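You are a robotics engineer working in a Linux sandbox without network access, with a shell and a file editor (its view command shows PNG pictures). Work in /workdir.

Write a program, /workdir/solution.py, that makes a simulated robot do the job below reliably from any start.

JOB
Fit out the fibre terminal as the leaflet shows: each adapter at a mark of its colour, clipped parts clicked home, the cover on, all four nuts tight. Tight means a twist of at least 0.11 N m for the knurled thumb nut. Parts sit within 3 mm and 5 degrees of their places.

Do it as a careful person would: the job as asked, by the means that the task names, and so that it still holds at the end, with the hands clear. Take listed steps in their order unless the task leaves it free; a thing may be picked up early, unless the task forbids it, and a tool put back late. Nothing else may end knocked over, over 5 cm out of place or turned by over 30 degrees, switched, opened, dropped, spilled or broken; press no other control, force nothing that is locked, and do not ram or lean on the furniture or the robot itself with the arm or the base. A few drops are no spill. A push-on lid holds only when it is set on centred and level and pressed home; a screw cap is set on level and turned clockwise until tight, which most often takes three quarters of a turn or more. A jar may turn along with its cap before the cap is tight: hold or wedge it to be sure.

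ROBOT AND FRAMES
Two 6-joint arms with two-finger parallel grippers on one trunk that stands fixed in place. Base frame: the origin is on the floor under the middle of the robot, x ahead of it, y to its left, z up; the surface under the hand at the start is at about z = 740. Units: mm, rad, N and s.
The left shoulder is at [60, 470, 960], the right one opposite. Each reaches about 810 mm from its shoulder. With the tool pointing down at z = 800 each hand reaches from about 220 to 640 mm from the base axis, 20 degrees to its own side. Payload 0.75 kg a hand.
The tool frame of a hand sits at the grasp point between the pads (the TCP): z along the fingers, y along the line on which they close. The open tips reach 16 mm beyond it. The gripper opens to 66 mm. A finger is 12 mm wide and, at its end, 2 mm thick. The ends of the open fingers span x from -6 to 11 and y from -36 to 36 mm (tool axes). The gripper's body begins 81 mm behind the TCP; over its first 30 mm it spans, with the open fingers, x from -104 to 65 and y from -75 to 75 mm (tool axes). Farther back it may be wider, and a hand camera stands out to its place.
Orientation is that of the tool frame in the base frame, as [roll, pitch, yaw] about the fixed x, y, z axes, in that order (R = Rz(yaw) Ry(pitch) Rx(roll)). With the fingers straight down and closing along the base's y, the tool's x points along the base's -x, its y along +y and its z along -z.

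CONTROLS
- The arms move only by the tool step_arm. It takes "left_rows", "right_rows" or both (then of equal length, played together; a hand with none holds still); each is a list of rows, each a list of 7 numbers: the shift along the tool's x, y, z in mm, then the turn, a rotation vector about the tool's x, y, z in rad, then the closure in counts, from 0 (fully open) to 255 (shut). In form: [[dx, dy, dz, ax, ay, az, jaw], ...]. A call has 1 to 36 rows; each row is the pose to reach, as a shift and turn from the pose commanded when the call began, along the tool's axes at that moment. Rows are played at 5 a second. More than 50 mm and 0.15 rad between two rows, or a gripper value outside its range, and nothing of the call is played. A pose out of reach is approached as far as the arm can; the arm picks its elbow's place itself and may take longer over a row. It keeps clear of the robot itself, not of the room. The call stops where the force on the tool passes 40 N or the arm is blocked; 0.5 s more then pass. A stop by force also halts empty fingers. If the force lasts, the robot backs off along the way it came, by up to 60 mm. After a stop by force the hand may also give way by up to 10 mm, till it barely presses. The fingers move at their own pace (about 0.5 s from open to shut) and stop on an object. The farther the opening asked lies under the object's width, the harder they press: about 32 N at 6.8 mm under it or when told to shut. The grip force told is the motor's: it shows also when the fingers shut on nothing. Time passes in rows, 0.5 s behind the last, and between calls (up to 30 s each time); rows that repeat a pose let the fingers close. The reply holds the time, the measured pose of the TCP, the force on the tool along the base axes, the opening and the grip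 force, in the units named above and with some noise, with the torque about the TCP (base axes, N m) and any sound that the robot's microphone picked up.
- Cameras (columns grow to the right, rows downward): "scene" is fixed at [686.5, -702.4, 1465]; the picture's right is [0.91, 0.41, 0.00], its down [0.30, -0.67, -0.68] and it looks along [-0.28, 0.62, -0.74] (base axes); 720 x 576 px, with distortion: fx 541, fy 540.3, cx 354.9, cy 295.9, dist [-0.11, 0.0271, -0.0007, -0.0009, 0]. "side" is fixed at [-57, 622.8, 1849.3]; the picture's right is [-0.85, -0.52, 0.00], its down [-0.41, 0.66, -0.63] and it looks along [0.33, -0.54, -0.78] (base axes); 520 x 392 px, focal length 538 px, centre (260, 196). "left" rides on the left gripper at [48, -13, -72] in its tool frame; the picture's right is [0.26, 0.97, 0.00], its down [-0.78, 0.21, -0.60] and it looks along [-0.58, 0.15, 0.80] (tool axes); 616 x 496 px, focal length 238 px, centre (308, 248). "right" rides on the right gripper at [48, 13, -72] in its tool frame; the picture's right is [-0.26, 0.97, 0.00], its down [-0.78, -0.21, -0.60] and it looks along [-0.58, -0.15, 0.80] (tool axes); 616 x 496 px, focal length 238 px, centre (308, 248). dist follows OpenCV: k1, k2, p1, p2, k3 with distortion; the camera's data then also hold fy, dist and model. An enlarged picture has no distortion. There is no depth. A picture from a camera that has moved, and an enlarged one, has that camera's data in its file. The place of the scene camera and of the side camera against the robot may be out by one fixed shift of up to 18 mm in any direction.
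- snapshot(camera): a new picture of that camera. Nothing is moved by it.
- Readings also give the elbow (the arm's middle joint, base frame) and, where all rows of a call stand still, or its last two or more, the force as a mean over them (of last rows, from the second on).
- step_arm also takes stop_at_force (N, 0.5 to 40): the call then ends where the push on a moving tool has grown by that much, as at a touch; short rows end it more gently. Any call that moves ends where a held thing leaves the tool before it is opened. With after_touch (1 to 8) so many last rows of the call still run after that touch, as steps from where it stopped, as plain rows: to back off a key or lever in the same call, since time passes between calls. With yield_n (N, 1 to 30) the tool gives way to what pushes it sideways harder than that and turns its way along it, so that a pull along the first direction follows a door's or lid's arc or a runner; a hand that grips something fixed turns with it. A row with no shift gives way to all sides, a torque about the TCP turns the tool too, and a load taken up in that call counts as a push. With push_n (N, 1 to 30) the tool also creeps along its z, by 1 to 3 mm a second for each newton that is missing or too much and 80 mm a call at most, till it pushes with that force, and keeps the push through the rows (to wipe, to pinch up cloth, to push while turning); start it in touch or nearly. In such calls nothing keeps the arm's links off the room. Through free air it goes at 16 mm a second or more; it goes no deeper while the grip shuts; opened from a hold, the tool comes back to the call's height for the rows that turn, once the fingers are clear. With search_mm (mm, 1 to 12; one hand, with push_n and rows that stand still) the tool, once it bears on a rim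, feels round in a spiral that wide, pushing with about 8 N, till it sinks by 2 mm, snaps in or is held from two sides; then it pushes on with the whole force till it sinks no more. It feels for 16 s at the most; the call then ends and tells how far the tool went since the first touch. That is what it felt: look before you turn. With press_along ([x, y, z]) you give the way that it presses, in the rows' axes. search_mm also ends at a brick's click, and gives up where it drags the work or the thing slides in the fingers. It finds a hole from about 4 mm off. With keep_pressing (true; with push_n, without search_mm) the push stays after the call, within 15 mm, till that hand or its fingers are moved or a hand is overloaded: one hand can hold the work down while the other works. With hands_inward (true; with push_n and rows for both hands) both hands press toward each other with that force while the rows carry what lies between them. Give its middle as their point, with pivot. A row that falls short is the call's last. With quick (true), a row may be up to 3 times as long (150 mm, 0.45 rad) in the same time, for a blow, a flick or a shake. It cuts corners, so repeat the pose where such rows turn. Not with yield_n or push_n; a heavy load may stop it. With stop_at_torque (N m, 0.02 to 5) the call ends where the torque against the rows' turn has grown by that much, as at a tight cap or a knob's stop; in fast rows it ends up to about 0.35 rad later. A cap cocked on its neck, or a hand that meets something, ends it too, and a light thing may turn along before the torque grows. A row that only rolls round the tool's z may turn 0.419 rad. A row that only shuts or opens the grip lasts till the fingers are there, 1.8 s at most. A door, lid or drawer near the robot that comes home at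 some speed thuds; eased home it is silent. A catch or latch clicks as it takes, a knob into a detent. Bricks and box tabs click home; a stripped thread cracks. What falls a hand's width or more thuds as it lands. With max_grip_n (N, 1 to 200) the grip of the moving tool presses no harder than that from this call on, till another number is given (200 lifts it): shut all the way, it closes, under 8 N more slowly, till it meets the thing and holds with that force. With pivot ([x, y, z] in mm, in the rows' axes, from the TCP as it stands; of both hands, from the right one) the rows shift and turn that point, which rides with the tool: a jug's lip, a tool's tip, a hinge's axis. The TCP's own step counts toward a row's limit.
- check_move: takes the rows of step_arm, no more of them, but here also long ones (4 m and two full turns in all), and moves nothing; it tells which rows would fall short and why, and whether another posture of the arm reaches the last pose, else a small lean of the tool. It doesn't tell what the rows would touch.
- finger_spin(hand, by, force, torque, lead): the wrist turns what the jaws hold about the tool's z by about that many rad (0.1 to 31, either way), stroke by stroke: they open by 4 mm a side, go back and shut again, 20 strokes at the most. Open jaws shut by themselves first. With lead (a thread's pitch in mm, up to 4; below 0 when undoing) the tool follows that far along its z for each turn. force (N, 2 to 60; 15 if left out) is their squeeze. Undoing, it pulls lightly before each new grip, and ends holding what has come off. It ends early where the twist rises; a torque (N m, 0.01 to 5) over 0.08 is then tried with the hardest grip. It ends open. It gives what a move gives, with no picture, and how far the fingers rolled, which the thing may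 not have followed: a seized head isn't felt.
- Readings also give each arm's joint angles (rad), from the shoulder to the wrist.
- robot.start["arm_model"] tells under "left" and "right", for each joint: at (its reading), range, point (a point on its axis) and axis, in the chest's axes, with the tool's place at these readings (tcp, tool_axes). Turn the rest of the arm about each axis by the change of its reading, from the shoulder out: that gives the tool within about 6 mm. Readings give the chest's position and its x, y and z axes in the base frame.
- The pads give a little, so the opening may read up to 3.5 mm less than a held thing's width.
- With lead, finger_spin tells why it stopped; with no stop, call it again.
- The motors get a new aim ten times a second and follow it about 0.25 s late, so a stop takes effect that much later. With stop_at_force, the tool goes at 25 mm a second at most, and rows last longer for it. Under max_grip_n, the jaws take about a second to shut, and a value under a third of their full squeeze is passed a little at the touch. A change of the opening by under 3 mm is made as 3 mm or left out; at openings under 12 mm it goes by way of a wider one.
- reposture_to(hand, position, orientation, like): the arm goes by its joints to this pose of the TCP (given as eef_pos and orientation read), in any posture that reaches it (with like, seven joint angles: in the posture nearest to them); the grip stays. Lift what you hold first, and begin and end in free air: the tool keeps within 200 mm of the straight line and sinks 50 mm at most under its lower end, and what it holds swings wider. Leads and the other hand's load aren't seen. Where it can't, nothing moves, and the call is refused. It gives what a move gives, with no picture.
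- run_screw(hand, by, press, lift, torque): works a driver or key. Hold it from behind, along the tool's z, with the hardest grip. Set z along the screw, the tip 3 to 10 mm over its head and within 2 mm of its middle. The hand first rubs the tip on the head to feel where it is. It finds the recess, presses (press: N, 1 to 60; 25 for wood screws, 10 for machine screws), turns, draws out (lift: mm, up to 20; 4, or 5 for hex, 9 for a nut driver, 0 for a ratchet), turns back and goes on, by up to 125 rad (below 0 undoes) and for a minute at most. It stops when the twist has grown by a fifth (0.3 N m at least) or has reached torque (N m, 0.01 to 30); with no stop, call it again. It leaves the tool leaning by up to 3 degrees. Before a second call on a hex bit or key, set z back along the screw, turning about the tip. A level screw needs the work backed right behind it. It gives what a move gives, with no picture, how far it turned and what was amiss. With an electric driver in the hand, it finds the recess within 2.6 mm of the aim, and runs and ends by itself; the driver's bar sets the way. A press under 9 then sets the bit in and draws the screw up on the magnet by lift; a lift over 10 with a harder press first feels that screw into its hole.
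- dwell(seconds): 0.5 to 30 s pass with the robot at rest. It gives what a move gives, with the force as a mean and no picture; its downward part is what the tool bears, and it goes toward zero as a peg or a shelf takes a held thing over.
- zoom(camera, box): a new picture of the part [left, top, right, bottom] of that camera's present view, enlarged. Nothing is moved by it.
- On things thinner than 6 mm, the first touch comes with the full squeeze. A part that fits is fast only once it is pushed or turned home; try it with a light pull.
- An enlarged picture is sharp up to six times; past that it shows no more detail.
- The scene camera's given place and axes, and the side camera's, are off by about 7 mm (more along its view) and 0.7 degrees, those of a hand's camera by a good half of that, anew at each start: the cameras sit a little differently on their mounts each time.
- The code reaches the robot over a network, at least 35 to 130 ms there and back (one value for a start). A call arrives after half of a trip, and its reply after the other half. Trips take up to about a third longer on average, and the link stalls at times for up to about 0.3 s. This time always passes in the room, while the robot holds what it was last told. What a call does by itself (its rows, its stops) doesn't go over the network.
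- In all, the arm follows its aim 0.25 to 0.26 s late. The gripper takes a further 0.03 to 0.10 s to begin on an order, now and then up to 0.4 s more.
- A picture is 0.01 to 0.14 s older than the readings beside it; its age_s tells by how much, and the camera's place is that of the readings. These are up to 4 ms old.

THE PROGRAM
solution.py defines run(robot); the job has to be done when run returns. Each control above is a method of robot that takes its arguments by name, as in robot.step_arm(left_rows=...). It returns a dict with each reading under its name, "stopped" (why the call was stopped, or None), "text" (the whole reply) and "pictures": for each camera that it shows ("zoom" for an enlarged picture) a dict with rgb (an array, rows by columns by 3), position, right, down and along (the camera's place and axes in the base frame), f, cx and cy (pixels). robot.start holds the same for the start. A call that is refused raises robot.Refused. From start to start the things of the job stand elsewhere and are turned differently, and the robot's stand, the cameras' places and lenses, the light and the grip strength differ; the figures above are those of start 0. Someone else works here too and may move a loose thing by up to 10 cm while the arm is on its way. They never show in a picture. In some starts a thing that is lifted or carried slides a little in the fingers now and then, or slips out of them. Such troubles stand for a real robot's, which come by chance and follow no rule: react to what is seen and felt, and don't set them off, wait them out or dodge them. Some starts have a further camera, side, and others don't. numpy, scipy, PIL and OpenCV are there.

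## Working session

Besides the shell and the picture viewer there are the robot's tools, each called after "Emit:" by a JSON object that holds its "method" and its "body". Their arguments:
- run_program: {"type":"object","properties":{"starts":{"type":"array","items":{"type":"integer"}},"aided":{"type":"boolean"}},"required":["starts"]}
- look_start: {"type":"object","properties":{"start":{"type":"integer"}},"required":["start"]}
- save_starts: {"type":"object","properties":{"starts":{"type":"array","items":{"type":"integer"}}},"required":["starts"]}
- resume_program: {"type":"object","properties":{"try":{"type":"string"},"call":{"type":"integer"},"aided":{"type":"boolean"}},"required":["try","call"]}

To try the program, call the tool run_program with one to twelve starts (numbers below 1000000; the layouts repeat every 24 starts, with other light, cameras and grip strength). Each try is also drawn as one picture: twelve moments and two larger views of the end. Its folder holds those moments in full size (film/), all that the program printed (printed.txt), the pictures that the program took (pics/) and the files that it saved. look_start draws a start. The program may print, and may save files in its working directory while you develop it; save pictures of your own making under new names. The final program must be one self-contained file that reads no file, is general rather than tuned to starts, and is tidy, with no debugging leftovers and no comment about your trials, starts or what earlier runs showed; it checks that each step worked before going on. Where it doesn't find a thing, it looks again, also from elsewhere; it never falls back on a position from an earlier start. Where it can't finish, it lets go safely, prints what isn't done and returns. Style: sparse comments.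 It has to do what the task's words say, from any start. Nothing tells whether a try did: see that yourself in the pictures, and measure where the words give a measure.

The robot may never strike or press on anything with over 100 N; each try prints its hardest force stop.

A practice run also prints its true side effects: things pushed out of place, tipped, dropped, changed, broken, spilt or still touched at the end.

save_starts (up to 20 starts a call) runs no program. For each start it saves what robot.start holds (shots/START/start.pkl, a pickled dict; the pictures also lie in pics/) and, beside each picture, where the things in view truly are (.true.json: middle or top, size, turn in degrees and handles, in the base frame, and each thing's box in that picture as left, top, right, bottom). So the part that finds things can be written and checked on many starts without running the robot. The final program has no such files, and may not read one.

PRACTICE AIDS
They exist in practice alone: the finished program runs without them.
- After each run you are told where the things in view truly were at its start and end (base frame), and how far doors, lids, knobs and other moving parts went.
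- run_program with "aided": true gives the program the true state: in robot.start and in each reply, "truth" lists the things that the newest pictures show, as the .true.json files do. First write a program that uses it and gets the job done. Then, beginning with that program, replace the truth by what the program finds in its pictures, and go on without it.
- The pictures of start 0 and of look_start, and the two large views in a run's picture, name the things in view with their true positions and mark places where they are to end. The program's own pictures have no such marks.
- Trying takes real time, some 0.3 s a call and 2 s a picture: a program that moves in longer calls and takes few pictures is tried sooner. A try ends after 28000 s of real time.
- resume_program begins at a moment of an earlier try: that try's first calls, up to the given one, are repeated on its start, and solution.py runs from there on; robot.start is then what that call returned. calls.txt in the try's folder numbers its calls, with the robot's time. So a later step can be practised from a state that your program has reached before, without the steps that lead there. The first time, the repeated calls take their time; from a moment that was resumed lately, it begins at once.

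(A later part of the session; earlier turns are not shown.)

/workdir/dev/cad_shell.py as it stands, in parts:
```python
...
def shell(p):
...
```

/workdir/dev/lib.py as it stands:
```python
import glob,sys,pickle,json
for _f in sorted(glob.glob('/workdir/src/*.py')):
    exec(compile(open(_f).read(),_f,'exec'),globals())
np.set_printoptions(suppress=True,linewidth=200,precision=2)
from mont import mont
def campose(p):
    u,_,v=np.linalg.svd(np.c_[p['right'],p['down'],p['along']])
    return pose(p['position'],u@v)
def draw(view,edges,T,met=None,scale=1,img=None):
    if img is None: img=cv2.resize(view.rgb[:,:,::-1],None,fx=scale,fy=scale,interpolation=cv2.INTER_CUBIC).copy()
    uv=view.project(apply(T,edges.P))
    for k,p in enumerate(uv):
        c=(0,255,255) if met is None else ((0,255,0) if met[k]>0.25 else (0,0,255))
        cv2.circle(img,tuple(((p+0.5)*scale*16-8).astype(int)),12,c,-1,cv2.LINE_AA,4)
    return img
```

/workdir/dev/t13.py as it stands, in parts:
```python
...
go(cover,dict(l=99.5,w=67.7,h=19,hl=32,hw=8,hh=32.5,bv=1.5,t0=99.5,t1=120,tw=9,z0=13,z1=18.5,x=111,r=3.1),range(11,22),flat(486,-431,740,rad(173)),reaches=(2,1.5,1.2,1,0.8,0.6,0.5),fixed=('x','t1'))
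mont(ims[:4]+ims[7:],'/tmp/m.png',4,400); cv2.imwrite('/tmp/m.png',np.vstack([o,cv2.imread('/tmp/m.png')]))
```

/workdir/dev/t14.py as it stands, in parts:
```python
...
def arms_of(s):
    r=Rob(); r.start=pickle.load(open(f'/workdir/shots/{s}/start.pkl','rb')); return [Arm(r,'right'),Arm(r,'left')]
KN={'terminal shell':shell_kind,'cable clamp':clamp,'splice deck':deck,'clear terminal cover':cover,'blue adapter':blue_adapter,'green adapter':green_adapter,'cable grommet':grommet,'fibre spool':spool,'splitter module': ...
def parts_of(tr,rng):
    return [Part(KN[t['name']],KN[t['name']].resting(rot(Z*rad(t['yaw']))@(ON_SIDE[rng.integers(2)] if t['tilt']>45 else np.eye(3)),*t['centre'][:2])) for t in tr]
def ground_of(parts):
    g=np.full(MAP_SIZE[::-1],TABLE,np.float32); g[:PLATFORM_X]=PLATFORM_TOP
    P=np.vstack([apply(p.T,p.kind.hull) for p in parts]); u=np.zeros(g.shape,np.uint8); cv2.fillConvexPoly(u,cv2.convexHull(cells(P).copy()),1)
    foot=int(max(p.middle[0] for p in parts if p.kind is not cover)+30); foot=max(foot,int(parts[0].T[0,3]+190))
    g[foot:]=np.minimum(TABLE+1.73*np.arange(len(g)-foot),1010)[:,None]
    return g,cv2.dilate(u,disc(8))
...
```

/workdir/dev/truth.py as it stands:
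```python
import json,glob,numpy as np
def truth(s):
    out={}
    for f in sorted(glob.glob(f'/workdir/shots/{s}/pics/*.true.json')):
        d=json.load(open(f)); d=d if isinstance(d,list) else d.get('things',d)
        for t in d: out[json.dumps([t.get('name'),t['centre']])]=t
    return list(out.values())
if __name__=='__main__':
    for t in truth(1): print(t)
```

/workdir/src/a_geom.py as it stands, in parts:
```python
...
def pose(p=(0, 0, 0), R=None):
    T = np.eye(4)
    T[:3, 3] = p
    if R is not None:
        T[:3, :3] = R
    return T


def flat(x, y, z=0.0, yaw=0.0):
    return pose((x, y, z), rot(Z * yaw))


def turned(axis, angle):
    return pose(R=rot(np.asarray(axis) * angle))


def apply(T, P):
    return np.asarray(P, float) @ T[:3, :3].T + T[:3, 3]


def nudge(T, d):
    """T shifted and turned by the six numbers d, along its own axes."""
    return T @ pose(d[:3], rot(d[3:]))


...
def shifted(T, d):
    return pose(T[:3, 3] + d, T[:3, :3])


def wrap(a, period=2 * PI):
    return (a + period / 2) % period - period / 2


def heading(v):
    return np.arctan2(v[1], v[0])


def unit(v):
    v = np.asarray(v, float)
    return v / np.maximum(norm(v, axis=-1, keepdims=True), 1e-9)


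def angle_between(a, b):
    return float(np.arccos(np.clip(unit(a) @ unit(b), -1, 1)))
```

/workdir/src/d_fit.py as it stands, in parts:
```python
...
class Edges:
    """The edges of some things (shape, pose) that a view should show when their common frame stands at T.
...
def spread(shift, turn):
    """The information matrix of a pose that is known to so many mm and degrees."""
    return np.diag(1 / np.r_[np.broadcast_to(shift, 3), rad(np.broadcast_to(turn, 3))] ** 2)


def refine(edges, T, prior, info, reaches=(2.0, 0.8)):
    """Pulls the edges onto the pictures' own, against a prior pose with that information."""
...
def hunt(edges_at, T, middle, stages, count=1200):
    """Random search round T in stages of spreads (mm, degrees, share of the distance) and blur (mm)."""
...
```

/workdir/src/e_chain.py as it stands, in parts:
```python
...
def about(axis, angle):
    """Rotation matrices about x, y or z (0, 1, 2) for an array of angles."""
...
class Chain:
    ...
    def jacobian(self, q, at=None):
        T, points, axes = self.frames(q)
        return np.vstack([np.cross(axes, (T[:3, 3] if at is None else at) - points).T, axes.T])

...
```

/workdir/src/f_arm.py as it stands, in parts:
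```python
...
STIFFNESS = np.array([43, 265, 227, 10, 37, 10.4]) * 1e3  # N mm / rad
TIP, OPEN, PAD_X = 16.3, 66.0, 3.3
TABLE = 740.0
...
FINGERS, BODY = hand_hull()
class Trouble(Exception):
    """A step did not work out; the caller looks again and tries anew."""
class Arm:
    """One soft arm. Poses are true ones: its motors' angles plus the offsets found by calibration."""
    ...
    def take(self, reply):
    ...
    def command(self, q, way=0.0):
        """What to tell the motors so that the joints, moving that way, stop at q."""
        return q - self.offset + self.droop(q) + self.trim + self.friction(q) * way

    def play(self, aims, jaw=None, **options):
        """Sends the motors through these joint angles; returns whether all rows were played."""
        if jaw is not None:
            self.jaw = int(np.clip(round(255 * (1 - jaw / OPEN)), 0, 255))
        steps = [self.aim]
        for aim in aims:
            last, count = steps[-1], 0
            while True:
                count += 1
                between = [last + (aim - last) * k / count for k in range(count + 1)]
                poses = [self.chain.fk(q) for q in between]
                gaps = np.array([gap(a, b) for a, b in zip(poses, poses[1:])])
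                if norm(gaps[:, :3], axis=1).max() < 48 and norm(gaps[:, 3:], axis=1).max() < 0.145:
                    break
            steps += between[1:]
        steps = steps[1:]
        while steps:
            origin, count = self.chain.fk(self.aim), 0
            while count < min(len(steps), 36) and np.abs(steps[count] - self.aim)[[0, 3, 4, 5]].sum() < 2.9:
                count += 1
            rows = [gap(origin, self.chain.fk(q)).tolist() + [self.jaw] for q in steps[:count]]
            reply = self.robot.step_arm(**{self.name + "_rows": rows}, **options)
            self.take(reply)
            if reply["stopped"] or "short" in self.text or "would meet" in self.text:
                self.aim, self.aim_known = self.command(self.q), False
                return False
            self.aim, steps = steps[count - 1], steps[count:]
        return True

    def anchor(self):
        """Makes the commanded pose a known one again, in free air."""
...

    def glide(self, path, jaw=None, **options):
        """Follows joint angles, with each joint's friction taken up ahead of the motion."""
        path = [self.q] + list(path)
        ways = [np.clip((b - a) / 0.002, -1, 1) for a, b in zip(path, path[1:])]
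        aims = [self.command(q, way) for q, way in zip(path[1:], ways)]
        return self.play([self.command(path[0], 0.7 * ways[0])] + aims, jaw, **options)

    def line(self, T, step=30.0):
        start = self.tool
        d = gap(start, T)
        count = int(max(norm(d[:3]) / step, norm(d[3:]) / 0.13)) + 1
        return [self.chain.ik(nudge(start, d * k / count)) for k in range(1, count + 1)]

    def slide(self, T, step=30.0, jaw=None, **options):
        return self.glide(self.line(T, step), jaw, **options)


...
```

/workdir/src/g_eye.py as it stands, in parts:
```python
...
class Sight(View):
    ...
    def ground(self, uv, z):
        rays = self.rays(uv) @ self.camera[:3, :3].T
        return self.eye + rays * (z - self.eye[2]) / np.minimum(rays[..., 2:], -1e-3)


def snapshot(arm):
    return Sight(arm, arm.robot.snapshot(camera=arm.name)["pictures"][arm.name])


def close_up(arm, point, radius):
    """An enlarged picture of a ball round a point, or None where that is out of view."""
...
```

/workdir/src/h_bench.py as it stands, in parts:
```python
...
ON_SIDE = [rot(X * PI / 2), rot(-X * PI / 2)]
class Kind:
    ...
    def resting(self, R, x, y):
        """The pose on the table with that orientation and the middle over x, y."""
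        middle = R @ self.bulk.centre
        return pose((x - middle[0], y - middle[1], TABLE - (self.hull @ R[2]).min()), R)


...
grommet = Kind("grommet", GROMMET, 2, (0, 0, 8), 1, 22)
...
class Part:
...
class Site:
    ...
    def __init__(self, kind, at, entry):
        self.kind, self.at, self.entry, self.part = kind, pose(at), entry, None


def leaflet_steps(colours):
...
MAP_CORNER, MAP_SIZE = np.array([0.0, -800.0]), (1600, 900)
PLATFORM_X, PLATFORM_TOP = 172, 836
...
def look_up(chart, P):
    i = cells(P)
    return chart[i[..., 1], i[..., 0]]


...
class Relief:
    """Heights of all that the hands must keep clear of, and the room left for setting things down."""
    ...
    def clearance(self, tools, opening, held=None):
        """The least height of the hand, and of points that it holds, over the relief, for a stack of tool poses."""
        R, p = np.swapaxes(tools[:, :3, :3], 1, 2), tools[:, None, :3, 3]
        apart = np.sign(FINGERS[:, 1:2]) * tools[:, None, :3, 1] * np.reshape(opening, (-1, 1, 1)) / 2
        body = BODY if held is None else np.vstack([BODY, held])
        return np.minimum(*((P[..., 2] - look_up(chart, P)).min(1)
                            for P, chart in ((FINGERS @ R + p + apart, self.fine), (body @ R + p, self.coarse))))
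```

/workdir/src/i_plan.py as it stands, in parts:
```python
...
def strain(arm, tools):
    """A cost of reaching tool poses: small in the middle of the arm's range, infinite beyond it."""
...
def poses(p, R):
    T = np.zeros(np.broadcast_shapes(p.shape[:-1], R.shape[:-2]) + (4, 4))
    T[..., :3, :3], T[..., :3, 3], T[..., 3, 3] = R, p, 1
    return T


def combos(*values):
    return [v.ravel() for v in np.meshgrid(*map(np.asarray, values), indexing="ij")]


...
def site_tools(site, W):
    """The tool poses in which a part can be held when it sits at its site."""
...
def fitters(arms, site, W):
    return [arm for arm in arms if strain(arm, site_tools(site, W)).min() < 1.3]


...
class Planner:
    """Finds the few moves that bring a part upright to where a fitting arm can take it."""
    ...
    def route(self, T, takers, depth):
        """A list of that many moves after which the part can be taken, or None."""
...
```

```bash
cd /workdir && cat >> src/i_plan.py <<'EOF'


def shell_distance(points, spots, yaws):
    """How far points lie outside the shell, for each of its poses."""
    d = points[None, :, :2] - spots[:, None]
    cos, sin = np.cos(yaws)[:, None], np.sin(yaws)[:, None]
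    x, y = np.abs(d[..., 0] * cos + d[..., 1] * sin), np.abs(d[..., 1] * cos - d[..., 0] * sin)
    return np.minimum(np.hypot(np.maximum(x - 100, 0), np.maximum(y - 69, 0)), np.hypot(np.maximum(x - 113, 0), y) - 8)


def swept_distance(points, W, spots, yaws):
    """The same along the shell's straight way from W to each pose."""
    yaw = heading(W[:, 0])
    return np.min([shell_distance(points, W[:2, 3] + s * (spots - W[:2, 3]), yaw + s * (yaws - yaw))
                   for s in (0.25, 0.5, 0.75, 1)], 0)


def shell_places(arms, W, sites, parts, usable):
    """Poses to drag the shell to so that every site is in reach, with the parts in the way, easiest first."""
    dx, dy, turn = combos(np.arange(-200, 101, 10.0), np.arange(-200, 201, 10.0), rad(np.arange(-90, 91, 7.5)))
    spots, yaws = W[:2, 3] + np.c_[dx, dy], heading(W[:, 0]) + turn
    place = lambda P: P @ np.swapaxes(about(2, yaws), 1, 2)[..., :2] + spots[:, None]
    at = place(np.array([site.at[:3, 3] for site in sites]))
    reach = np.min([norm(at - arm.chain.shoulder[:2], axis=2) for arm in arms], 0)
    cost = ((np.maximum(reach.max(1) - 550, 0) / 22) ** 2 + (np.maximum(300 - at[..., 0].min(1), 0) / 40) ** 2
            + np.hypot(dx, dy) / 250 + 0.5 * np.abs(turn) + 0.7 * ((dx != 0) | (dy != 0) | (turn != 0)))
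    rim = np.array([(x, y, 0) for x in (-95, 0, 95) for y in (-63, 63)] + [(x, 0, 0) for x in COVER_STUDS])
    good = (reach.max(1) < 582) & (at[..., 0].min(1) > 250) & look_up(usable, place(rim)).all(1)
    spots, yaws, cost = spots[good], yaws[good], cost[good]
    moved = (norm(spots - W[:2, 3], axis=1) > 1) | (np.abs(yaws - heading(W[:, 0])) > 0.01)
    blocked = []
    for part in parts:
        foot = np.unique(np.round(apply(part.T, part.kind.hull)[:, :2] / 4) * 4, axis=0)
        blocked.append(moved & (swept_distance(foot, W, spots, yaws).min(1) < 10))
        cost = cost + blocked[-1] * {cover: 8, deck: 1.6}.get(part.kind, 1)
    return [(flat(*spots[k], TABLE, yaws[k]), [part for part, b in zip(parts, blocked) if b[k]])
            for k in np.argsort(cost)[:200]]
EOF
cd dev && cat > t15.py <<'EOF'
from t14 import *
col={'blue':(255,120,0),'green':(0,200,0),'spool':(0,220,255),'clamp':(0,0,255),'deck':(90,90,90),'grommet':(160,60,160),'nut':(0,0,0),'splitter':(200,200,0),'shell':(255,255,255),'cover':(255,220,200)}
ims=[]
for s in range(20):
    arms=arms_of(s); parts=parts_of(truth(s),np.random.default_rng(s)); parts.sort(key=lambda p:p.kind is not shell_kind); g,u=ground_of(parts); t0=time.time()
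    sites=leaflet_steps([blue_adapter]*6); W=parts[0].T
    V,bl=shell_places(arms,W,sites,parts[1:],u)[0]
    print(s,'%.1fs'%(time.time()-t0),'yaw %d'%np.degrees(heading(W[:,0])),(V[:2,3]-W[:2,3]),'%d'%np.degrees(wrap(heading(V[:,0])-heading(W[:,0]))),[p.kind.name for p in bl],' '.join(''.join(a.name[0] for a in fitters(arms,x,V)) or '-' for x in sites))
    im=np.full((250,400,3),150,np.uint8); k=0.38; px=lambda p:(int(200-p[1]*k-15),int(250-(p[0]-130)*k))
    for sg in(1,-1): cv2.circle(im,px((60,470*sg)),int(580*k),(120,120,120),1)
    for p in parts: cv2.fillPoly(im,[cv2.convexHull(np.array([px(q) for q in apply(p.T,p.kind.hull)]))],col[p.kind.name.split()[0]])
    cv2.polylines(im,[np.array([px(q) for q in apply(V,[[-100,-68,0],[100,-68,0],[100,68,0],[-100,68,0]])])],True,(0,0,200))
    for x in sites: cv2.circle(im,px((V@x.at)[:3,3]),2,(0,0,200),-1)
    cv2.putText(im,str(s),(4,16),0,0.5,(0,0,0),1); im[:1]=0; im[:,:1]=0; ims.append(im)
cv2.imwrite('/tmp/m.png',np.vstack([np.hstack(ims[i:i+4]) for i in range(0,20,4)]))
EOF
python3 t15.py
```

```text
0 0.9s yaw 92 [-20. -10.] 0 [] r r r r r r r r r r r r r r r r r r r r
1 0.8s yaw 94 [  0. -40.] 22 [] r r r r r r r r r r r r r r r r r r r r
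2 0.5s yaw -90 [-70. -30.] 59 ['green adapter'] r r r r r r r r r rl rl rl rl r r r r r rl r
3 0.8s yaw -91 [-20. -40.] 0 [] r r r r r r r r r r r r r r r r r r r r
4 0.7s yaw -90 [-60. -40.] 59 ['blue adapter', 'blue adapter', 'green adapter'] r r r r r r r r r rl r r rl r r r r r rl r
5 0.7s yaw -90 [-10. -30.] 7 [] r r r r r r r r r r r r r r r r r r r r
6 0.6s yaw -92 [ 10. -60.] 52 [] r r r r r r r r r r r r r r r r r r r r
7 0.7s yaw -88 [-10. -40.] 0 [] r r r r r r r r r r r r r r r r r r r r
8 0.8s yaw -94 [-10. -30.] 0 [] r r r r r r r r r r r r r r r r r r r r
9 1.0s yaw -97 [-30. -30.] 14 [] r r r r r r r r r r r r r r r r r r r r
10 0.8s yaw -90 [-20. -40.] 0 [] r r r r r r r r r r r r r r r r r r r r
11 0.8s yaw -90 [-30. -20.] -14 [] r r r rl r r r r r r r r r r r r r r r r
12 0.8s yaw -91 [-20. -40.] -7 [] r r r r r r r r r r r r r r r r r r r r
13 0.7s yaw -90 [-40.  10.] 14 [] l rl r rl rl rl rl r r l l l l l r r r rl l r
14 0.9s yaw -87 [0. 0.] 0 [] r r r r r r r r r r r r r r r r r r rl r
15 0.5s yaw -89 [-50. -40.] 67 ['blue adapter', 'green adapter'] r r r r r r r r r rl rl rl rl r r r r r rl r
16 0.6s yaw -91 [-30. -40.] 22 ['green adapter'] r r r r r r r r r r r r r r r r r r rl r
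17 0.7s yaw -90 [ 10. -20.] 52 [] r r r r r r r r r r r r r r r r r r r r
18 0.5s yaw -90 [-40.  50.] 14 [] l l rl l l l rl rl rl l l l l l l l l l l r
19 0.6s yaw -90 [-20.   0.] 14 [] l rl r rl rl rl rl r r l l l l l r r r rl l r
```

View /tmp/m.png

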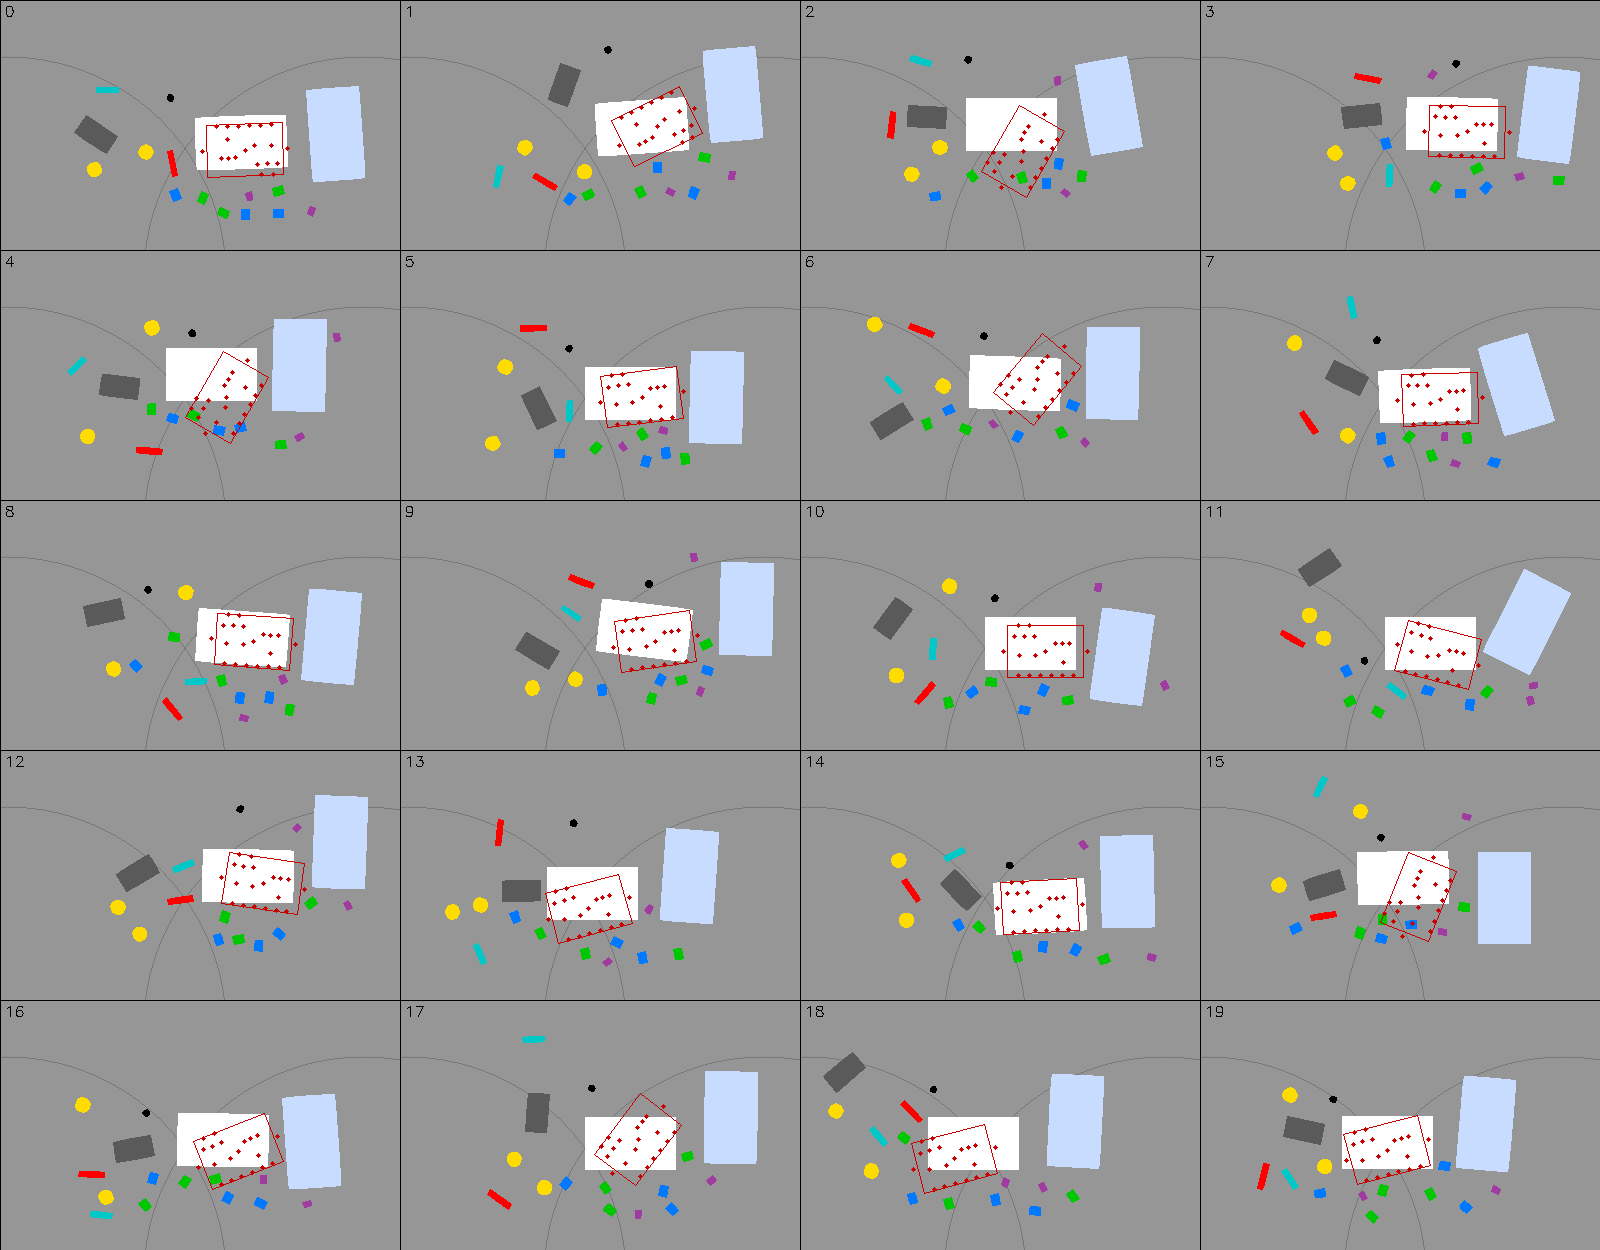

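```bash
cd /workdir && python3 - <<'EOF'
s=open('src/f_arm.py').read()
a=s.index('    def glide('); b=s.index('    def line(')
s=s[:a]+'''    def glide(self, path, jaw=None, rest=True, **options):
        """Follows joint angles, with each joint's friction taken up ahead of the motion and let go at its end."""
        path = [self.q] + list(path)
        ways = [np.clip((b - a) / 0.002, -1, 1) for a, b in zip(path, path[1:])]
        aims = [self.command(path[0], 0.7 * ways[0])] + [self.command(q, way) for q, way in zip(path[1:], ways)]
        return self.play(aims + ([aims[-1], self.command(path[-1])] if rest else []), jaw, **options)

    def stay(self, rows=1, jaw=None):
        return self.play([self.aim] * rows, jaw)

    def lead(self, force, q=None):
        """The lead of the commands with which the fingertips push with that force."""
        q = self.q if q is None else q
        return self.chain.jacobian(q, apply(self.chain.fk(q), Z * TIP))[:3].T @ force / STIFFNESS

'''+s[b:]
s=s.replace('''        steps = [self.aim]
        for aim in aims:''','''        if not self.aim_known:
            self.anchor()
        steps = [self.aim]
        for aim in aims:''')
open('src/f_arm.py','w').write(s)
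s=open('src/i_plan.py').read()
s=s.replace('''    good = (reach.max(1) < 582) & (at[..., 0].min(1) > 250) & look_up(usable, place(rim)).all(1)
''','''    good = (reach.max(1) < 582) & (at[..., 0].min(1) > 250) & look_up(usable, place(rim)).all(1)
    for part in parts:
        if part.kind is cover:
            shoulder = min((arm.chain.shoulder for arm in arms), key=lambda p: norm(p - part.middle))
            good &= norm(spots - shoulder[:2], axis=1) < 578
''')
open('src/i_plan.py','w').write(s)
EOF
cat > src/j_hands.py <<'EOF'


# ---------------------------------------------------------------- moving about, picking up and setting down

def fit_thing(view, shape, T, others, info, stages, reaches=(1.5, 0.8, 0.5)):
    """Fits a shape that is expected at T in the base frame; info and stages are along the base's axes."""
    F = pose(apply(T, shape.centre))
    own, start = inv(F) @ T, inv(view.camera) @ F

    def edges(C):
        back = inv(view.camera @ C)
        return Edges(view, [(shape, own)], C, [(s, back @ at) for s, at in others], pose(Z * (TABLE - F[2, 3])))

    C = hunt(edges, start, np.zeros(3), stages, 500)
    fit = refine([edges(C)], C, start, info, reaches)
    fit.world = view.camera @ fit.T @ own
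    return fit


def levelled(kind, T):
    """The resting pose on the table that is nearest to T."""
    R = T[:3, :3]
    k = np.abs(R[2]).argmax()
    up = unit(R[:, 2] * [1, 1, 0]) if kind.round and k < 2 else Z * np.sign(R[2, k])
    now = R[:, 2] if kind.round and k < 2 else R[:, k]
    return kind.resting(rot(unit(np.cross(now, up)) * angle_between(now, up)) @ R, *apply(T, kind.bulk.centre)[:2])


ON_TABLE = spread((6, 6, 1.0), (0.4, 0.4, 12))
NEARBY = (((2.5, 2.5, 0.3), (0.1, 0.1, 6), 0.002, 1.5), ((0.8, 0.8, 0.3), (0.1, 0.1, 2), 0.002, 0.6))


class Bench:
    """What is known of the table, and the arms' ways across it."""

    def __init__(self, robot):
        self.robot = robot
        self.arms = [Arm(robot, "right"), Arm(robot, "left")]
        self.shell, self.loose, self.sites = Part(shell_kind, None), [], []
        self.ground = np.full(MAP_SIZE[::-1], TABLE, np.float32)
        self.ground[:PLATFORM_X] = PLATFORM_TOP
        self.usable = np.zeros(self.ground.shape, np.uint8)
        self.held, self.grasp = None, None

    @property
    def W(self):
        return self.shell.T

    def seated(self):
        return [Part(site.kind, self.W @ site.at) for site in self.sites if site.done]

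    def parts(self, but=None):
        return [part for part in [self.shell] + self.seated() + self.loose if part is not but and part is not self.held]

    def relief(self, but=None, extra=()):
        return Relief(self.ground, self.usable, self.parts(but) + list(extra))

    def around(self, point, but=None, within=70):
        return [(part.kind.shape, part.T) for part in self.parts(but)
                if norm((part.middle - point)[:2]) < within + part.kind.radius]

    def park(self, arm):
        T = pose((300, 1.15 * arm.chain.shoulder[1], 990), DOWN)
        if norm(arm.tool[:3, 3] - T[:3, 3]) > 25:
            self.go(arm, T)

    def travel(self, arm, T, jaw=None):
        for other in self.arms:
            if other is not arm:
                self.park(other)
        self.go(arm, T, jaw)

    def go(self, arm, T, jaw=None):
        """Up, across and down again, no higher than what lies between demands."""
        relief, start = self.relief(), arm.tool
        load = None if self.held is None else apply(self.grasp, self.held.kind.hull)
        opening = max(arm.opening, jaw or 0)
        lowest = lambda tool: apply(tool, np.vstack([FINGERS, BODY] + ([] if load is None else [load])))[:, 2].min()

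        def column(tool, level):
            rise = max(level - lowest(tool), 0)
            qs = arm.chain.ik(np.array([shifted(tool, Z * h) for h in np.linspace(0, rise, int(rise / 22) + 2)]))
            qs[1:, 2] = np.maximum(qs[1:, 2], np.minimum(qs[0, 2], 0.55))
            return list(qs)

        for level in TABLE + np.array([14, 24, 36, 50, 65, 85, 110, 150, 200]):
            up, down = column(start, level), column(T, level)[::-1]
            a, b = up[-1], down[0]
            count = int(np.abs((b - a) * [14, 12, 10, 8, 8, 8]).max()) + 2
            across = np.array([arm.chain.fk(a + (b - a) * s) for s in np.linspace(0, 1, 6 * count)])
            if min(relief.clearance(across, o, load).min() for o in (opening, arm.opening)) > 7:
                break
        s = np.linspace(0, 1, count + 1)[1:]
        across = [a + (b - a) * u for u in 0.5 * s + 0.25 * (1 - np.cos(PI * s))]
        rising = norm(up[-1] - up[0]) > 1e-3
        if rising and jaw is not None and not arm.glide(up[1:], rest=False):
            raise Trouble("the arm was stopped on its way up")
        path = (up[1:] + [a] if rising and jaw is None else []) + across
        if not arm.glide(path + ([b] + down[1:] if norm(down[-1] - b) > 1e-3 else []), jaw):
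            raise Trouble("the arm was stopped on its way")

    def sight_part(self, arm, part):
        """Fits a loose part from where the hand is; returns its pose as that arm sees it, or None."""
        view = close_up(arm, part.middle, part.kind.radius + 9)
        if view is None:
            return None
        fit = fit_thing(view, part.kind.shape, part.T, self.around(part.middle, part), ON_TABLE, NEARBY)
        LOG(view, fit, "sight " + part.kind.name)
        return fit.world if fit.support > 0.62 and fit.count > 30 else None

    def pick(self, arm, part, grip):
        """Has a last look at the part from just above it, and takes it."""
        kind, planned = part.kind, part.T
        look = nudge(grip.tools, (-7, 0, -45, 0, 0, 0))
        relief = self.relief()
        while relief.clearance(look[None], grip.opening + 8)[0] < 5 and look[2, 3] < 900:
            look = shifted(look, Z * 6)
        self.travel(arm, look, jaw=grip.opening)
        seen = self.sight_part(arm, part)
        if seen is None:
            raise Lost(part)
        if kind.round and abs(planned[2, 2]) > 0.9:
            seen = shifted(planned, apply(seen, kind.bulk.centre) - part.middle)
        part.T = levelled(kind, seen)
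        change = gap(planned, part.T)
        if norm(change[:3]) > 4 or norm(change[3:]) > 0.14:
            raise Trouble("the " + kind.name + " lies a little differently")
        tool = shifted(part.T @ inv(planned) @ grip.tools, apply(seen, kind.bulk.centre) - part.middle)
        above = shifted(tool, Z * max(apply(part.T, kind.hull)[:, 2].max() + 8 - apply(tool, Z * TIP)[2], 8))
        way = np.array([arm.chain.fk(q) for q in arm.line(above, 6)])
        if relief.clearance(way, grip.opening).min() < 2:
            self.go(arm, above)
        down = [arm.chain.ik(shifted(tool, (above - tool)[:3, 3] * s)) for s in (1, 0.6, 0.25, 0)]
        if not arm.glide(arm.line(above)[:-1] + down) or arm.tool[2, 3] > tool[2, 3] + 4:
            arm.slide(shifted(above, Z * 15))
            raise Lost(part)
        SAY("pick", kind.name, arm.name, "miss", gap(tool, arm.tool)[:3], "z", seen[2, 3] - part.T[2, 3], "change", change[:3])
        arm.stay(3, jaw=0)
        SAY("  opening", arm.opening, grip.width)
        if not grip.width - 4.5 < arm.opening < grip.width + 3:
            arm.stay(2, jaw=grip.opening + 4)
            arm.slide(shifted(above, Z * 15))
            raise Lost(part)
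        self.held, self.grasp = part, inv(arm.tool) @ shifted(part.T, apply(seen, kind.bulk.centre) - part.middle)
        self.grasp[1, 3] -= apply(self.grasp, kind.pinch if abs(part.T[2, 2]) > 0.9 else kind.bulk.centre)[1]
        self.width, arm.load = arm.opening, kind.weight

    def check_hold(self, arm):
        if abs(arm.opening - self.width) > 4:
            raise Lost(self.held)

    def let_go(self, arm, each=3.0, rise=30):
        arm.load = 0.0
        arm.play([arm.command(arm.q)] * 3, jaw=min(self.width + 1.5 + 2 * each, OPEN))
        self.held = None
        arm.slide(shifted(arm.tool, Z * rise), 10, rest=False)

    def carry(self, part, move):
        arm = move.arm
        self.pick(arm, part, move.grip)
        self.travel(arm, shifted(move.release, Z * 6))
        self.check_hold(arm)
        arm.slide(move.release, 3)
        part.T = move.T
        self.let_go(arm)


class Lost(Trouble):
    def __init__(self, part):
        super().__init__("the " + part.kind.name + " is not where it should be")
        self.part = part
EOF
sed -i 's/self.kind, self.at, self.entry, self.part = kind, pose(at), entry, None/self.kind, self.at, self.entry, self.done = kind, pose(at), entry, False/' src/h_bench.py
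cat >> dev/lib.py <<'EOF'
import os
_n=[0]
def SAY(*a): print(*[('%.2f'%x if isinstance(x,(float,np.floating)) else x) for x in a],flush=True)
def LOG(view,fit,tag):
    _n[0]+=1
    try:
        img=(255*(view.rgb[:,:,::-1]/255.)**0.7).astype(np.uint8).copy()
        if hasattr(fit,'edges'): draw(view,fit.edges[0],fit.T,fit.met,img=img)
        cv2.putText(img,'%d %s %.2f/%d'%(_n[0],tag,fit.support,fit.count),(4,22),0,0.8,(0,255,255),2)
        os.makedirs('dbg',exist_ok=True); cv2.imwrite('dbg/%03d.jpg'%_n[0],img)
    except Exception as e: print('LOG',e)
EOF
cat > dev/x3.py <<'EOF'
from lib import *
from t14 import KN,parts_of,ground_of
def sound(a):
    return [l for l in a.text.split('\n') if not l.startswith(('left','right','time','chest'))]
class X3(Bench):
    def fit_shell_here(s,arm):
        v=snapshot(arm); things=[(SHELL,HERE)]+[(x.kind.shape,x.at) for x in s.sites if x.done]
        T0=inv(v.camera)@s.W
        oth=[] if s.held is None else [(s.held.kind.shape,inv(s.W)@v.tool@s.grasp)]
        e=lambda T:Edges(v,things,T,oth,floor=HERE)
        T=hunt(e,T0,SHELL.centre,((1.5,.6,.005,1.2),),500)
        f=refine([e(T)],T,T0,spread((5,5,2),(.5,.5,3)),(2,1,.6)); LOG(v,f,'shell'); return v.camera@f.T,f
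    def fit_held(s,arm):
        k=s.held.kind; T=arm.tool@s.grasp; v=close_up(arm,apply(T,k.shape.centre),k.radius+4)
        f=fit_thing(v,k.shape,v.tool@s.grasp,s.around(T[:3,3]),spread((1.5,1.5,.7),2.5),((.8,2,.003,.7),)); LOG(v,f,'held'); return inv(v.tool)@f.world,f
    def tool_for(s,arm,site,W,turn): return W@site.at@turned(Z,turn)@inv(s.grasp)
    def insert(s,arm,part,site,forces=(3,6,10,15,20,25)):
        opts=site_tools(site,s.W); best=opts[strain(arm,opts).argmin()]
        turn=heading((inv(s.W@site.at)@best@s.grasp)[:,0])
        if not site.kind.round: turn=round(turn/PI)*PI
        s.travel(arm,shifted(s.tool_for(arm,site,s.W,turn),Z*(site.entry+10)))
        for i in range(2):
            W,f=s.fit_shell_here(arm); G,g=s.fit_held(arm)
            SAY('  shell %.2f'%f.support,gap(s.W,W)*[1,1,1,57,57,57],'held %.2f'%g.support,gap(s.grasp,G)*[1,1,1,57,57,57])
            s.shell.T,s.grasp=W,G
            T=s.tool_for(arm,site,W,turn)
            if i==0: arm.slide(shifted(T,Z*(site.entry+7)))
        off=lambda: (inv(W@site.at)@arm.tool@s.grasp)[:3,3]
        bias=np.zeros(3)
        for k in range(3):
            at=lambda h: arm.chain.ik(shifted(T,bias+Z*(site.entry+h)))
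            arm.glide([at(9),at(9),at(5),at(2)]); e=off()-Z*(site.entry+2); SAY('  dry',e)
            if norm(e[:2])<0.45: break
            bias-=0.8*e*[1,1,0]
        arm.glide([at(0),at(-2),at(-4)],rest=False); SAY('  tap',off(),'entry',site.entry,sound(arm))
        way=np.sign(at(-1)-at(0))*(np.abs(at(-1)-at(0))>3e-4)
        for F in forces:
            for rep in range(4):
                h=off()[2]; q=arm.chain.ik(shifted(T,bias+Z*max(h-3,0)))
                arm.play([arm.command(q,way)+arm.lead(-Z*F)]*3); SAY('  F',F,off(),arm.force,sound(arm))
                if off()[2]>h-1 or off()[2]<.5: break
        arm.play([arm.command(arm.q)]*2)
        W2,f=s.fit_shell_here(arm); G,g=s.fit_held(arm)
        SAY('  end: shell',gap(W,W2)*[1,1,1,57,57,57],'held',gap(s.grasp,G)*[1,1,1,57,57,57],'rel',gap(W2@site.at@turned(Z,turn),arm.tool@G)*[1,1,1,57,57,57])
        s.shell.T=W2
    def verify(s,arm,site):
        W,f=s.fit_shell_here(arm); k=site.kind; T=W@site.at; v=close_up(arm,apply(T,k.shape.centre),k.radius+6)
        g=fit_thing(v,k.shape,T,s.around(T[:3,3]),spread((1,1,3),4),((.6,2,.012,.8),)); LOG(v,g,'seat'); SAY('  seat %.2f'%g.support,gap(T,g.world)*[1,1,1,57,57,57])
    def fetch(s,site):
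        takers=fitters(s.arms,site,s.W)
        for tries in range(8):
            cands=sorted([p for p in s.loose if p.kind is site.kind],key=lambda p:norm(p.middle-takers[0].chain.shoulder)); p=cands[0]
            pl=Planner(s.arms,lambda T:s.relief(p,[] if T is None else [Part(p.kind,T)]),p.kind)
            for d in range(4):
                r=pl.route(p.T,takers,d)
                if r is not None: break
            try:
                if r: SAY('carry',p.kind.name,len(r),np.degrees(r[0].grip.tilt),r[0].T[:2,3]); s.carry(p,r[0]); continue
                arm,grip=pl.take(p.T,takers); s.pick(arm,p,grip); return arm,p
            except Lost: raise
            except Trouble as e: SAY('trouble',e)
def setup(robot,s=3):
    from truth import truth
    b=X3(robot); L,R,W=pickle.load(open('/workdir/dev/cal10b.pkl','rb'))[s]
    for a,c in zip(b.arms,(R,L)): a.offset,a.mount=c.offset,c.mount; a.aim_known=False
    parts=parts_of(truth(s),np.random.default_rng(0)); parts.sort(key=lambda p:p.kind is not shell_kind)
    b.ground,b.usable=ground_of(parts); b.shell.T=W; b.loose=parts[1:]
    b.sites=leaflet_steps([blue_adapter,blue_adapter,green_adapter,green_adapter,blue_adapter,green_adapter])
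    return b
EOF
cat > solution.py <<'EOF'
import sys; sys.path.insert(0,'/workdir/dev')
from x3 import *
def run(robot):
    b=setup(robot)
    b.loose+=[Part(holder,flat(340,-87,740,rad(165))),Part(holder,flat(368,61,740,0))]
    for p in b.loose:
        if p.kind is grommet and p.T[0,3]<400: p.T=grommet.resting(rot(Z*rad(284))@ON_SIDE[0],324,-354)
    for k in (1,2,7,8):
        site=b.sites[k]; SAY('SITE',k,site.kind.name)
        arm,p=b.fetch(site); b.insert(arm,p,site); b.loose.remove(p); b.let_go(arm,rise=35); b.verify(arm,site); site.done=True
EOF
```

```text
(no output)
```

Emit:
{"method": "run_program", "body": {"starts": [3]}}

```text
start 3: the program ran to its end; ended at 217 s after 140 calls; force stops 0; side effects: none; picture: runs/015_start3/film.png
truly, at the start (base frame, mm): terminal shell middle [461.0, -176.0, 764.0], turned -91.0 degrees; cable clamp middle [581.0, 45.0, 744.0], turned 78.0 degrees; splice deck middle [483.0, 61.0, 745.0], turned 96.0 degrees; clear terminal cover middle [486.0, -431.0, 757.0], turned 173.0 degrees; blue adapter middle [410.0, -3.0, 745.0], turned -74.0 degrees; blue adapter middle [294.0, -266.0, 745.0], turned 46.0 degrees; green adapter middle [295.0, -133.0, 745.0], turned -126.0 degrees; green adapter middle [313.0, -457.0, 745.0], turned -3.0 degrees; blue adapter middle [278.0, -199.0, 745.0], turned -1.0 degrees; green adapter middle [344.0, -241.0, 745.0], turned 29.0 degrees; cable grommet middle [591.0, -125.0, 746.0], turned 147.0 degrees; cable grommet middle [324.0, -354.0, 746.0], turned 104.0 degrees; fibre spool middle [305.0, 98.0, 748.0], turned 164.0 degrees; fibre spool middle [385.0, 131.0, 748.0], turned 42.0 degrees; splitter module middle [326.0, -12.0, 746.0],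 turned -2.0 degrees; knurled thumb nut middle [620.0, -187.0, 747.0], turned 167.0 degrees
truly, at the end (base frame, mm): terminal shell middle [461.0, -175.0, 764.0], turned -91.0 degrees; cable clamp middle [581.0, 45.0, 744.0], turned 78.0 degrees; splice deck middle [483.0, 61.0, 745.0], turned 96.0 degrees; clear terminal cover middle [486.0, -431.0, 757.0], turned 173.0 degrees; blue adapter middle [410.0, -3.0, 745.0], turned -74.0 degrees; blue adapter middle [397.0, -218.0, 757.0], turned 89.0 degrees; green adapter middle [295.0, -133.0, 745.0], turned -126.0 degrees; green adapter middle [400.0, -247.0, 767.0], turned 90.0 degrees; blue adapter middle [278.0, -199.0, 745.0], turned -1.0 degrees; green adapter middle [344.0, -241.0, 745.0], turned 29.0 degrees; cable grommet middle [591.0, -125.0, 746.0], turned 147.0 degrees; cable grommet middle [324.0, -354.0, 746.0], turned 104.0 degrees; fibre spool middle [452.0, -149.0, 753.0], turned -76.0 degrees; fibre spool middle [385.0, 131.0, 748.0], turned 42.0 degrees; splitter module middle [434.0, -217.0, 757.0], turned 90.0 degrees; knurled thumb nut middle [620.0, -187.0, 747.0], turned 167.0 degrees
.03  1.69  2.78 -0.24]
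  dry [-1.57  0.01  0.14]
  dry [-0.03 -1.03 -0.72]
  dry [-1.32  0.    0.61]
  tap [-2.08  1.12  7.14] entry 5.80 []
  F 3 [-2.2   1.41  7.01] [-1.2  0.4 13.1] []
  F 6 [-2.12  1.46  7.04] [-3.1 -0.9 15.1] []
  F 10 [-2.19  1.45  7.09] [-6.6 -3.7 17. ] []
  F 15 [-2.16  1.64  7.02] [-4.  -2.3 21.8] []
  F 20 [-2.16  1.73  7.03] [-4.7 -1.  27. ] []
  F 25 [-2.3   1.56  6.66] [-6.2 -1.9 29.3] []
  end: shell [-0.01 -0.15 -0.08 -0.06 -0.    0.03] held [ 0.59  1.28  0.12  5.48  0.61 -0.83] rel [ 2.95 -0.07  7.1   5.38  0.73 -0.73]
  seat 0.67 [ 2.76 -0.64  9.67 -5.68 -8.88 -1.33]
SITE 7 blue adapter
pick blue adapter right miss [-2.42  1.4  -0.34] z -0.81 change [ 1.26 -1.27  0.  ]
  opening 25.70 27.30
  shell 0.80 [ 0.15  0.34 -0.23  0.17  0.05  0.01] held 0.97 [ 0.43 -0.84 -0.36 -0.9  -1.05  0.06]
  shell 0.82 [ 0.08 -0.    0.19  0.02 -0.05 -0.03] held 0.97 [ 0.05 -0.03 -0.07 -0.22 -0.19 -0.04]
  dry [-0.18  0.61  0.7 ]
  dry [-0.26  0.25  0.29]
  tap [-1.02  0.21  7.79] entry 10.70 []
  F 3 [-1.06  1.02  5.39] [1.  0.2 7.2] []
  F 3 [-0.97  0.92  3.96] [-0.4 -1.2  8.9] []
  F 3 [-1.01  0.95  3.58] [-1.5 -1.1 10.6] []
  F 6 [-1.17  1.23  2.76] [ 0.2  0.  12.5] []
  F 10 [-0.92  0.61 -1.27] [ 1.1  1.2 10.4] ['heard: snap']
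  F 15 [-0.87  0.69 -1.62] [ 2.9  2.4 14.4] []
  F 20 [-0.9   0.71 -1.83] [ 4.5  4.1 21.4] []
  F 25 [-0.78  0.75 -1.76] [-0.3  0.3 24.4] []
  end: shell [-0.2   0.01  0.08  0.03  0.02  0.05] held [-0.09  0.11  0.36  0.28 -0.63 -0.03] rel [ 0.69 -0.33 -1.06  0.19 -0.73  0.11]
  seat 0.87 [-0.49 -0.04 -0.15  1.12  0.35 -0.09]
SITE 8 green adapter
pick green adapter right miss [-1.9   1.02 -1.17] z -1.34 change [2.84 0.31 0.  ]
  opening 25.70 27.30
  shell 0.82 [-0.22  0.29  0.15 -0.    0.04  0.  ] held 0.97 [ 0.04 -0.87 -0.1  -1.37 -1.34 -0.29]
  shell 0.82 [ 0.19 -0.45 -0.15 -0.04 -0.04 -0.02] held 0.92 [ 0.01 -0.02  0.01 -0.1   0.01  0.03]
  dry [-1.41 -0.23 -0.41]
  dry [-2.19  1.61  0.82]
  dry [-0.15  1.45 -0.04]
  tap [-0.41  4.    9.7 ] entry 10.70 []
  F 3 [-0.4   3.99  9.62] [-3.1 -2.5  9.6] []
  F 6 [-0.4   4.15  9.55] [-0.4  0.5 15.5] []
  F 10 [-0.46  4.3   9.53] [ 0.9  1.4 16.6] []
  F 15 [-0.26  4.35  9.2 ] [-0.8  0.1 21.6] []
  F 20 [-0.28  4.4   9.18] [-4.4 -2.6 25.1] []
  F 25 [-0.32  4.56  8.9 ] [-2.7 -0.3 30.7] []
  end: shell [ 0.14  0.09 -0.06  0.05 -0.05 -0.09] held [ 0.14  0.07  0.13  0.22 -1.86 -0.06] rel [ 0.6  -4.04  9.36  0.   -2.07  0.2 ]
  seat 0.23 [ 2.67 -1.56  4.56 -3.29 -9.67  0.81]
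```

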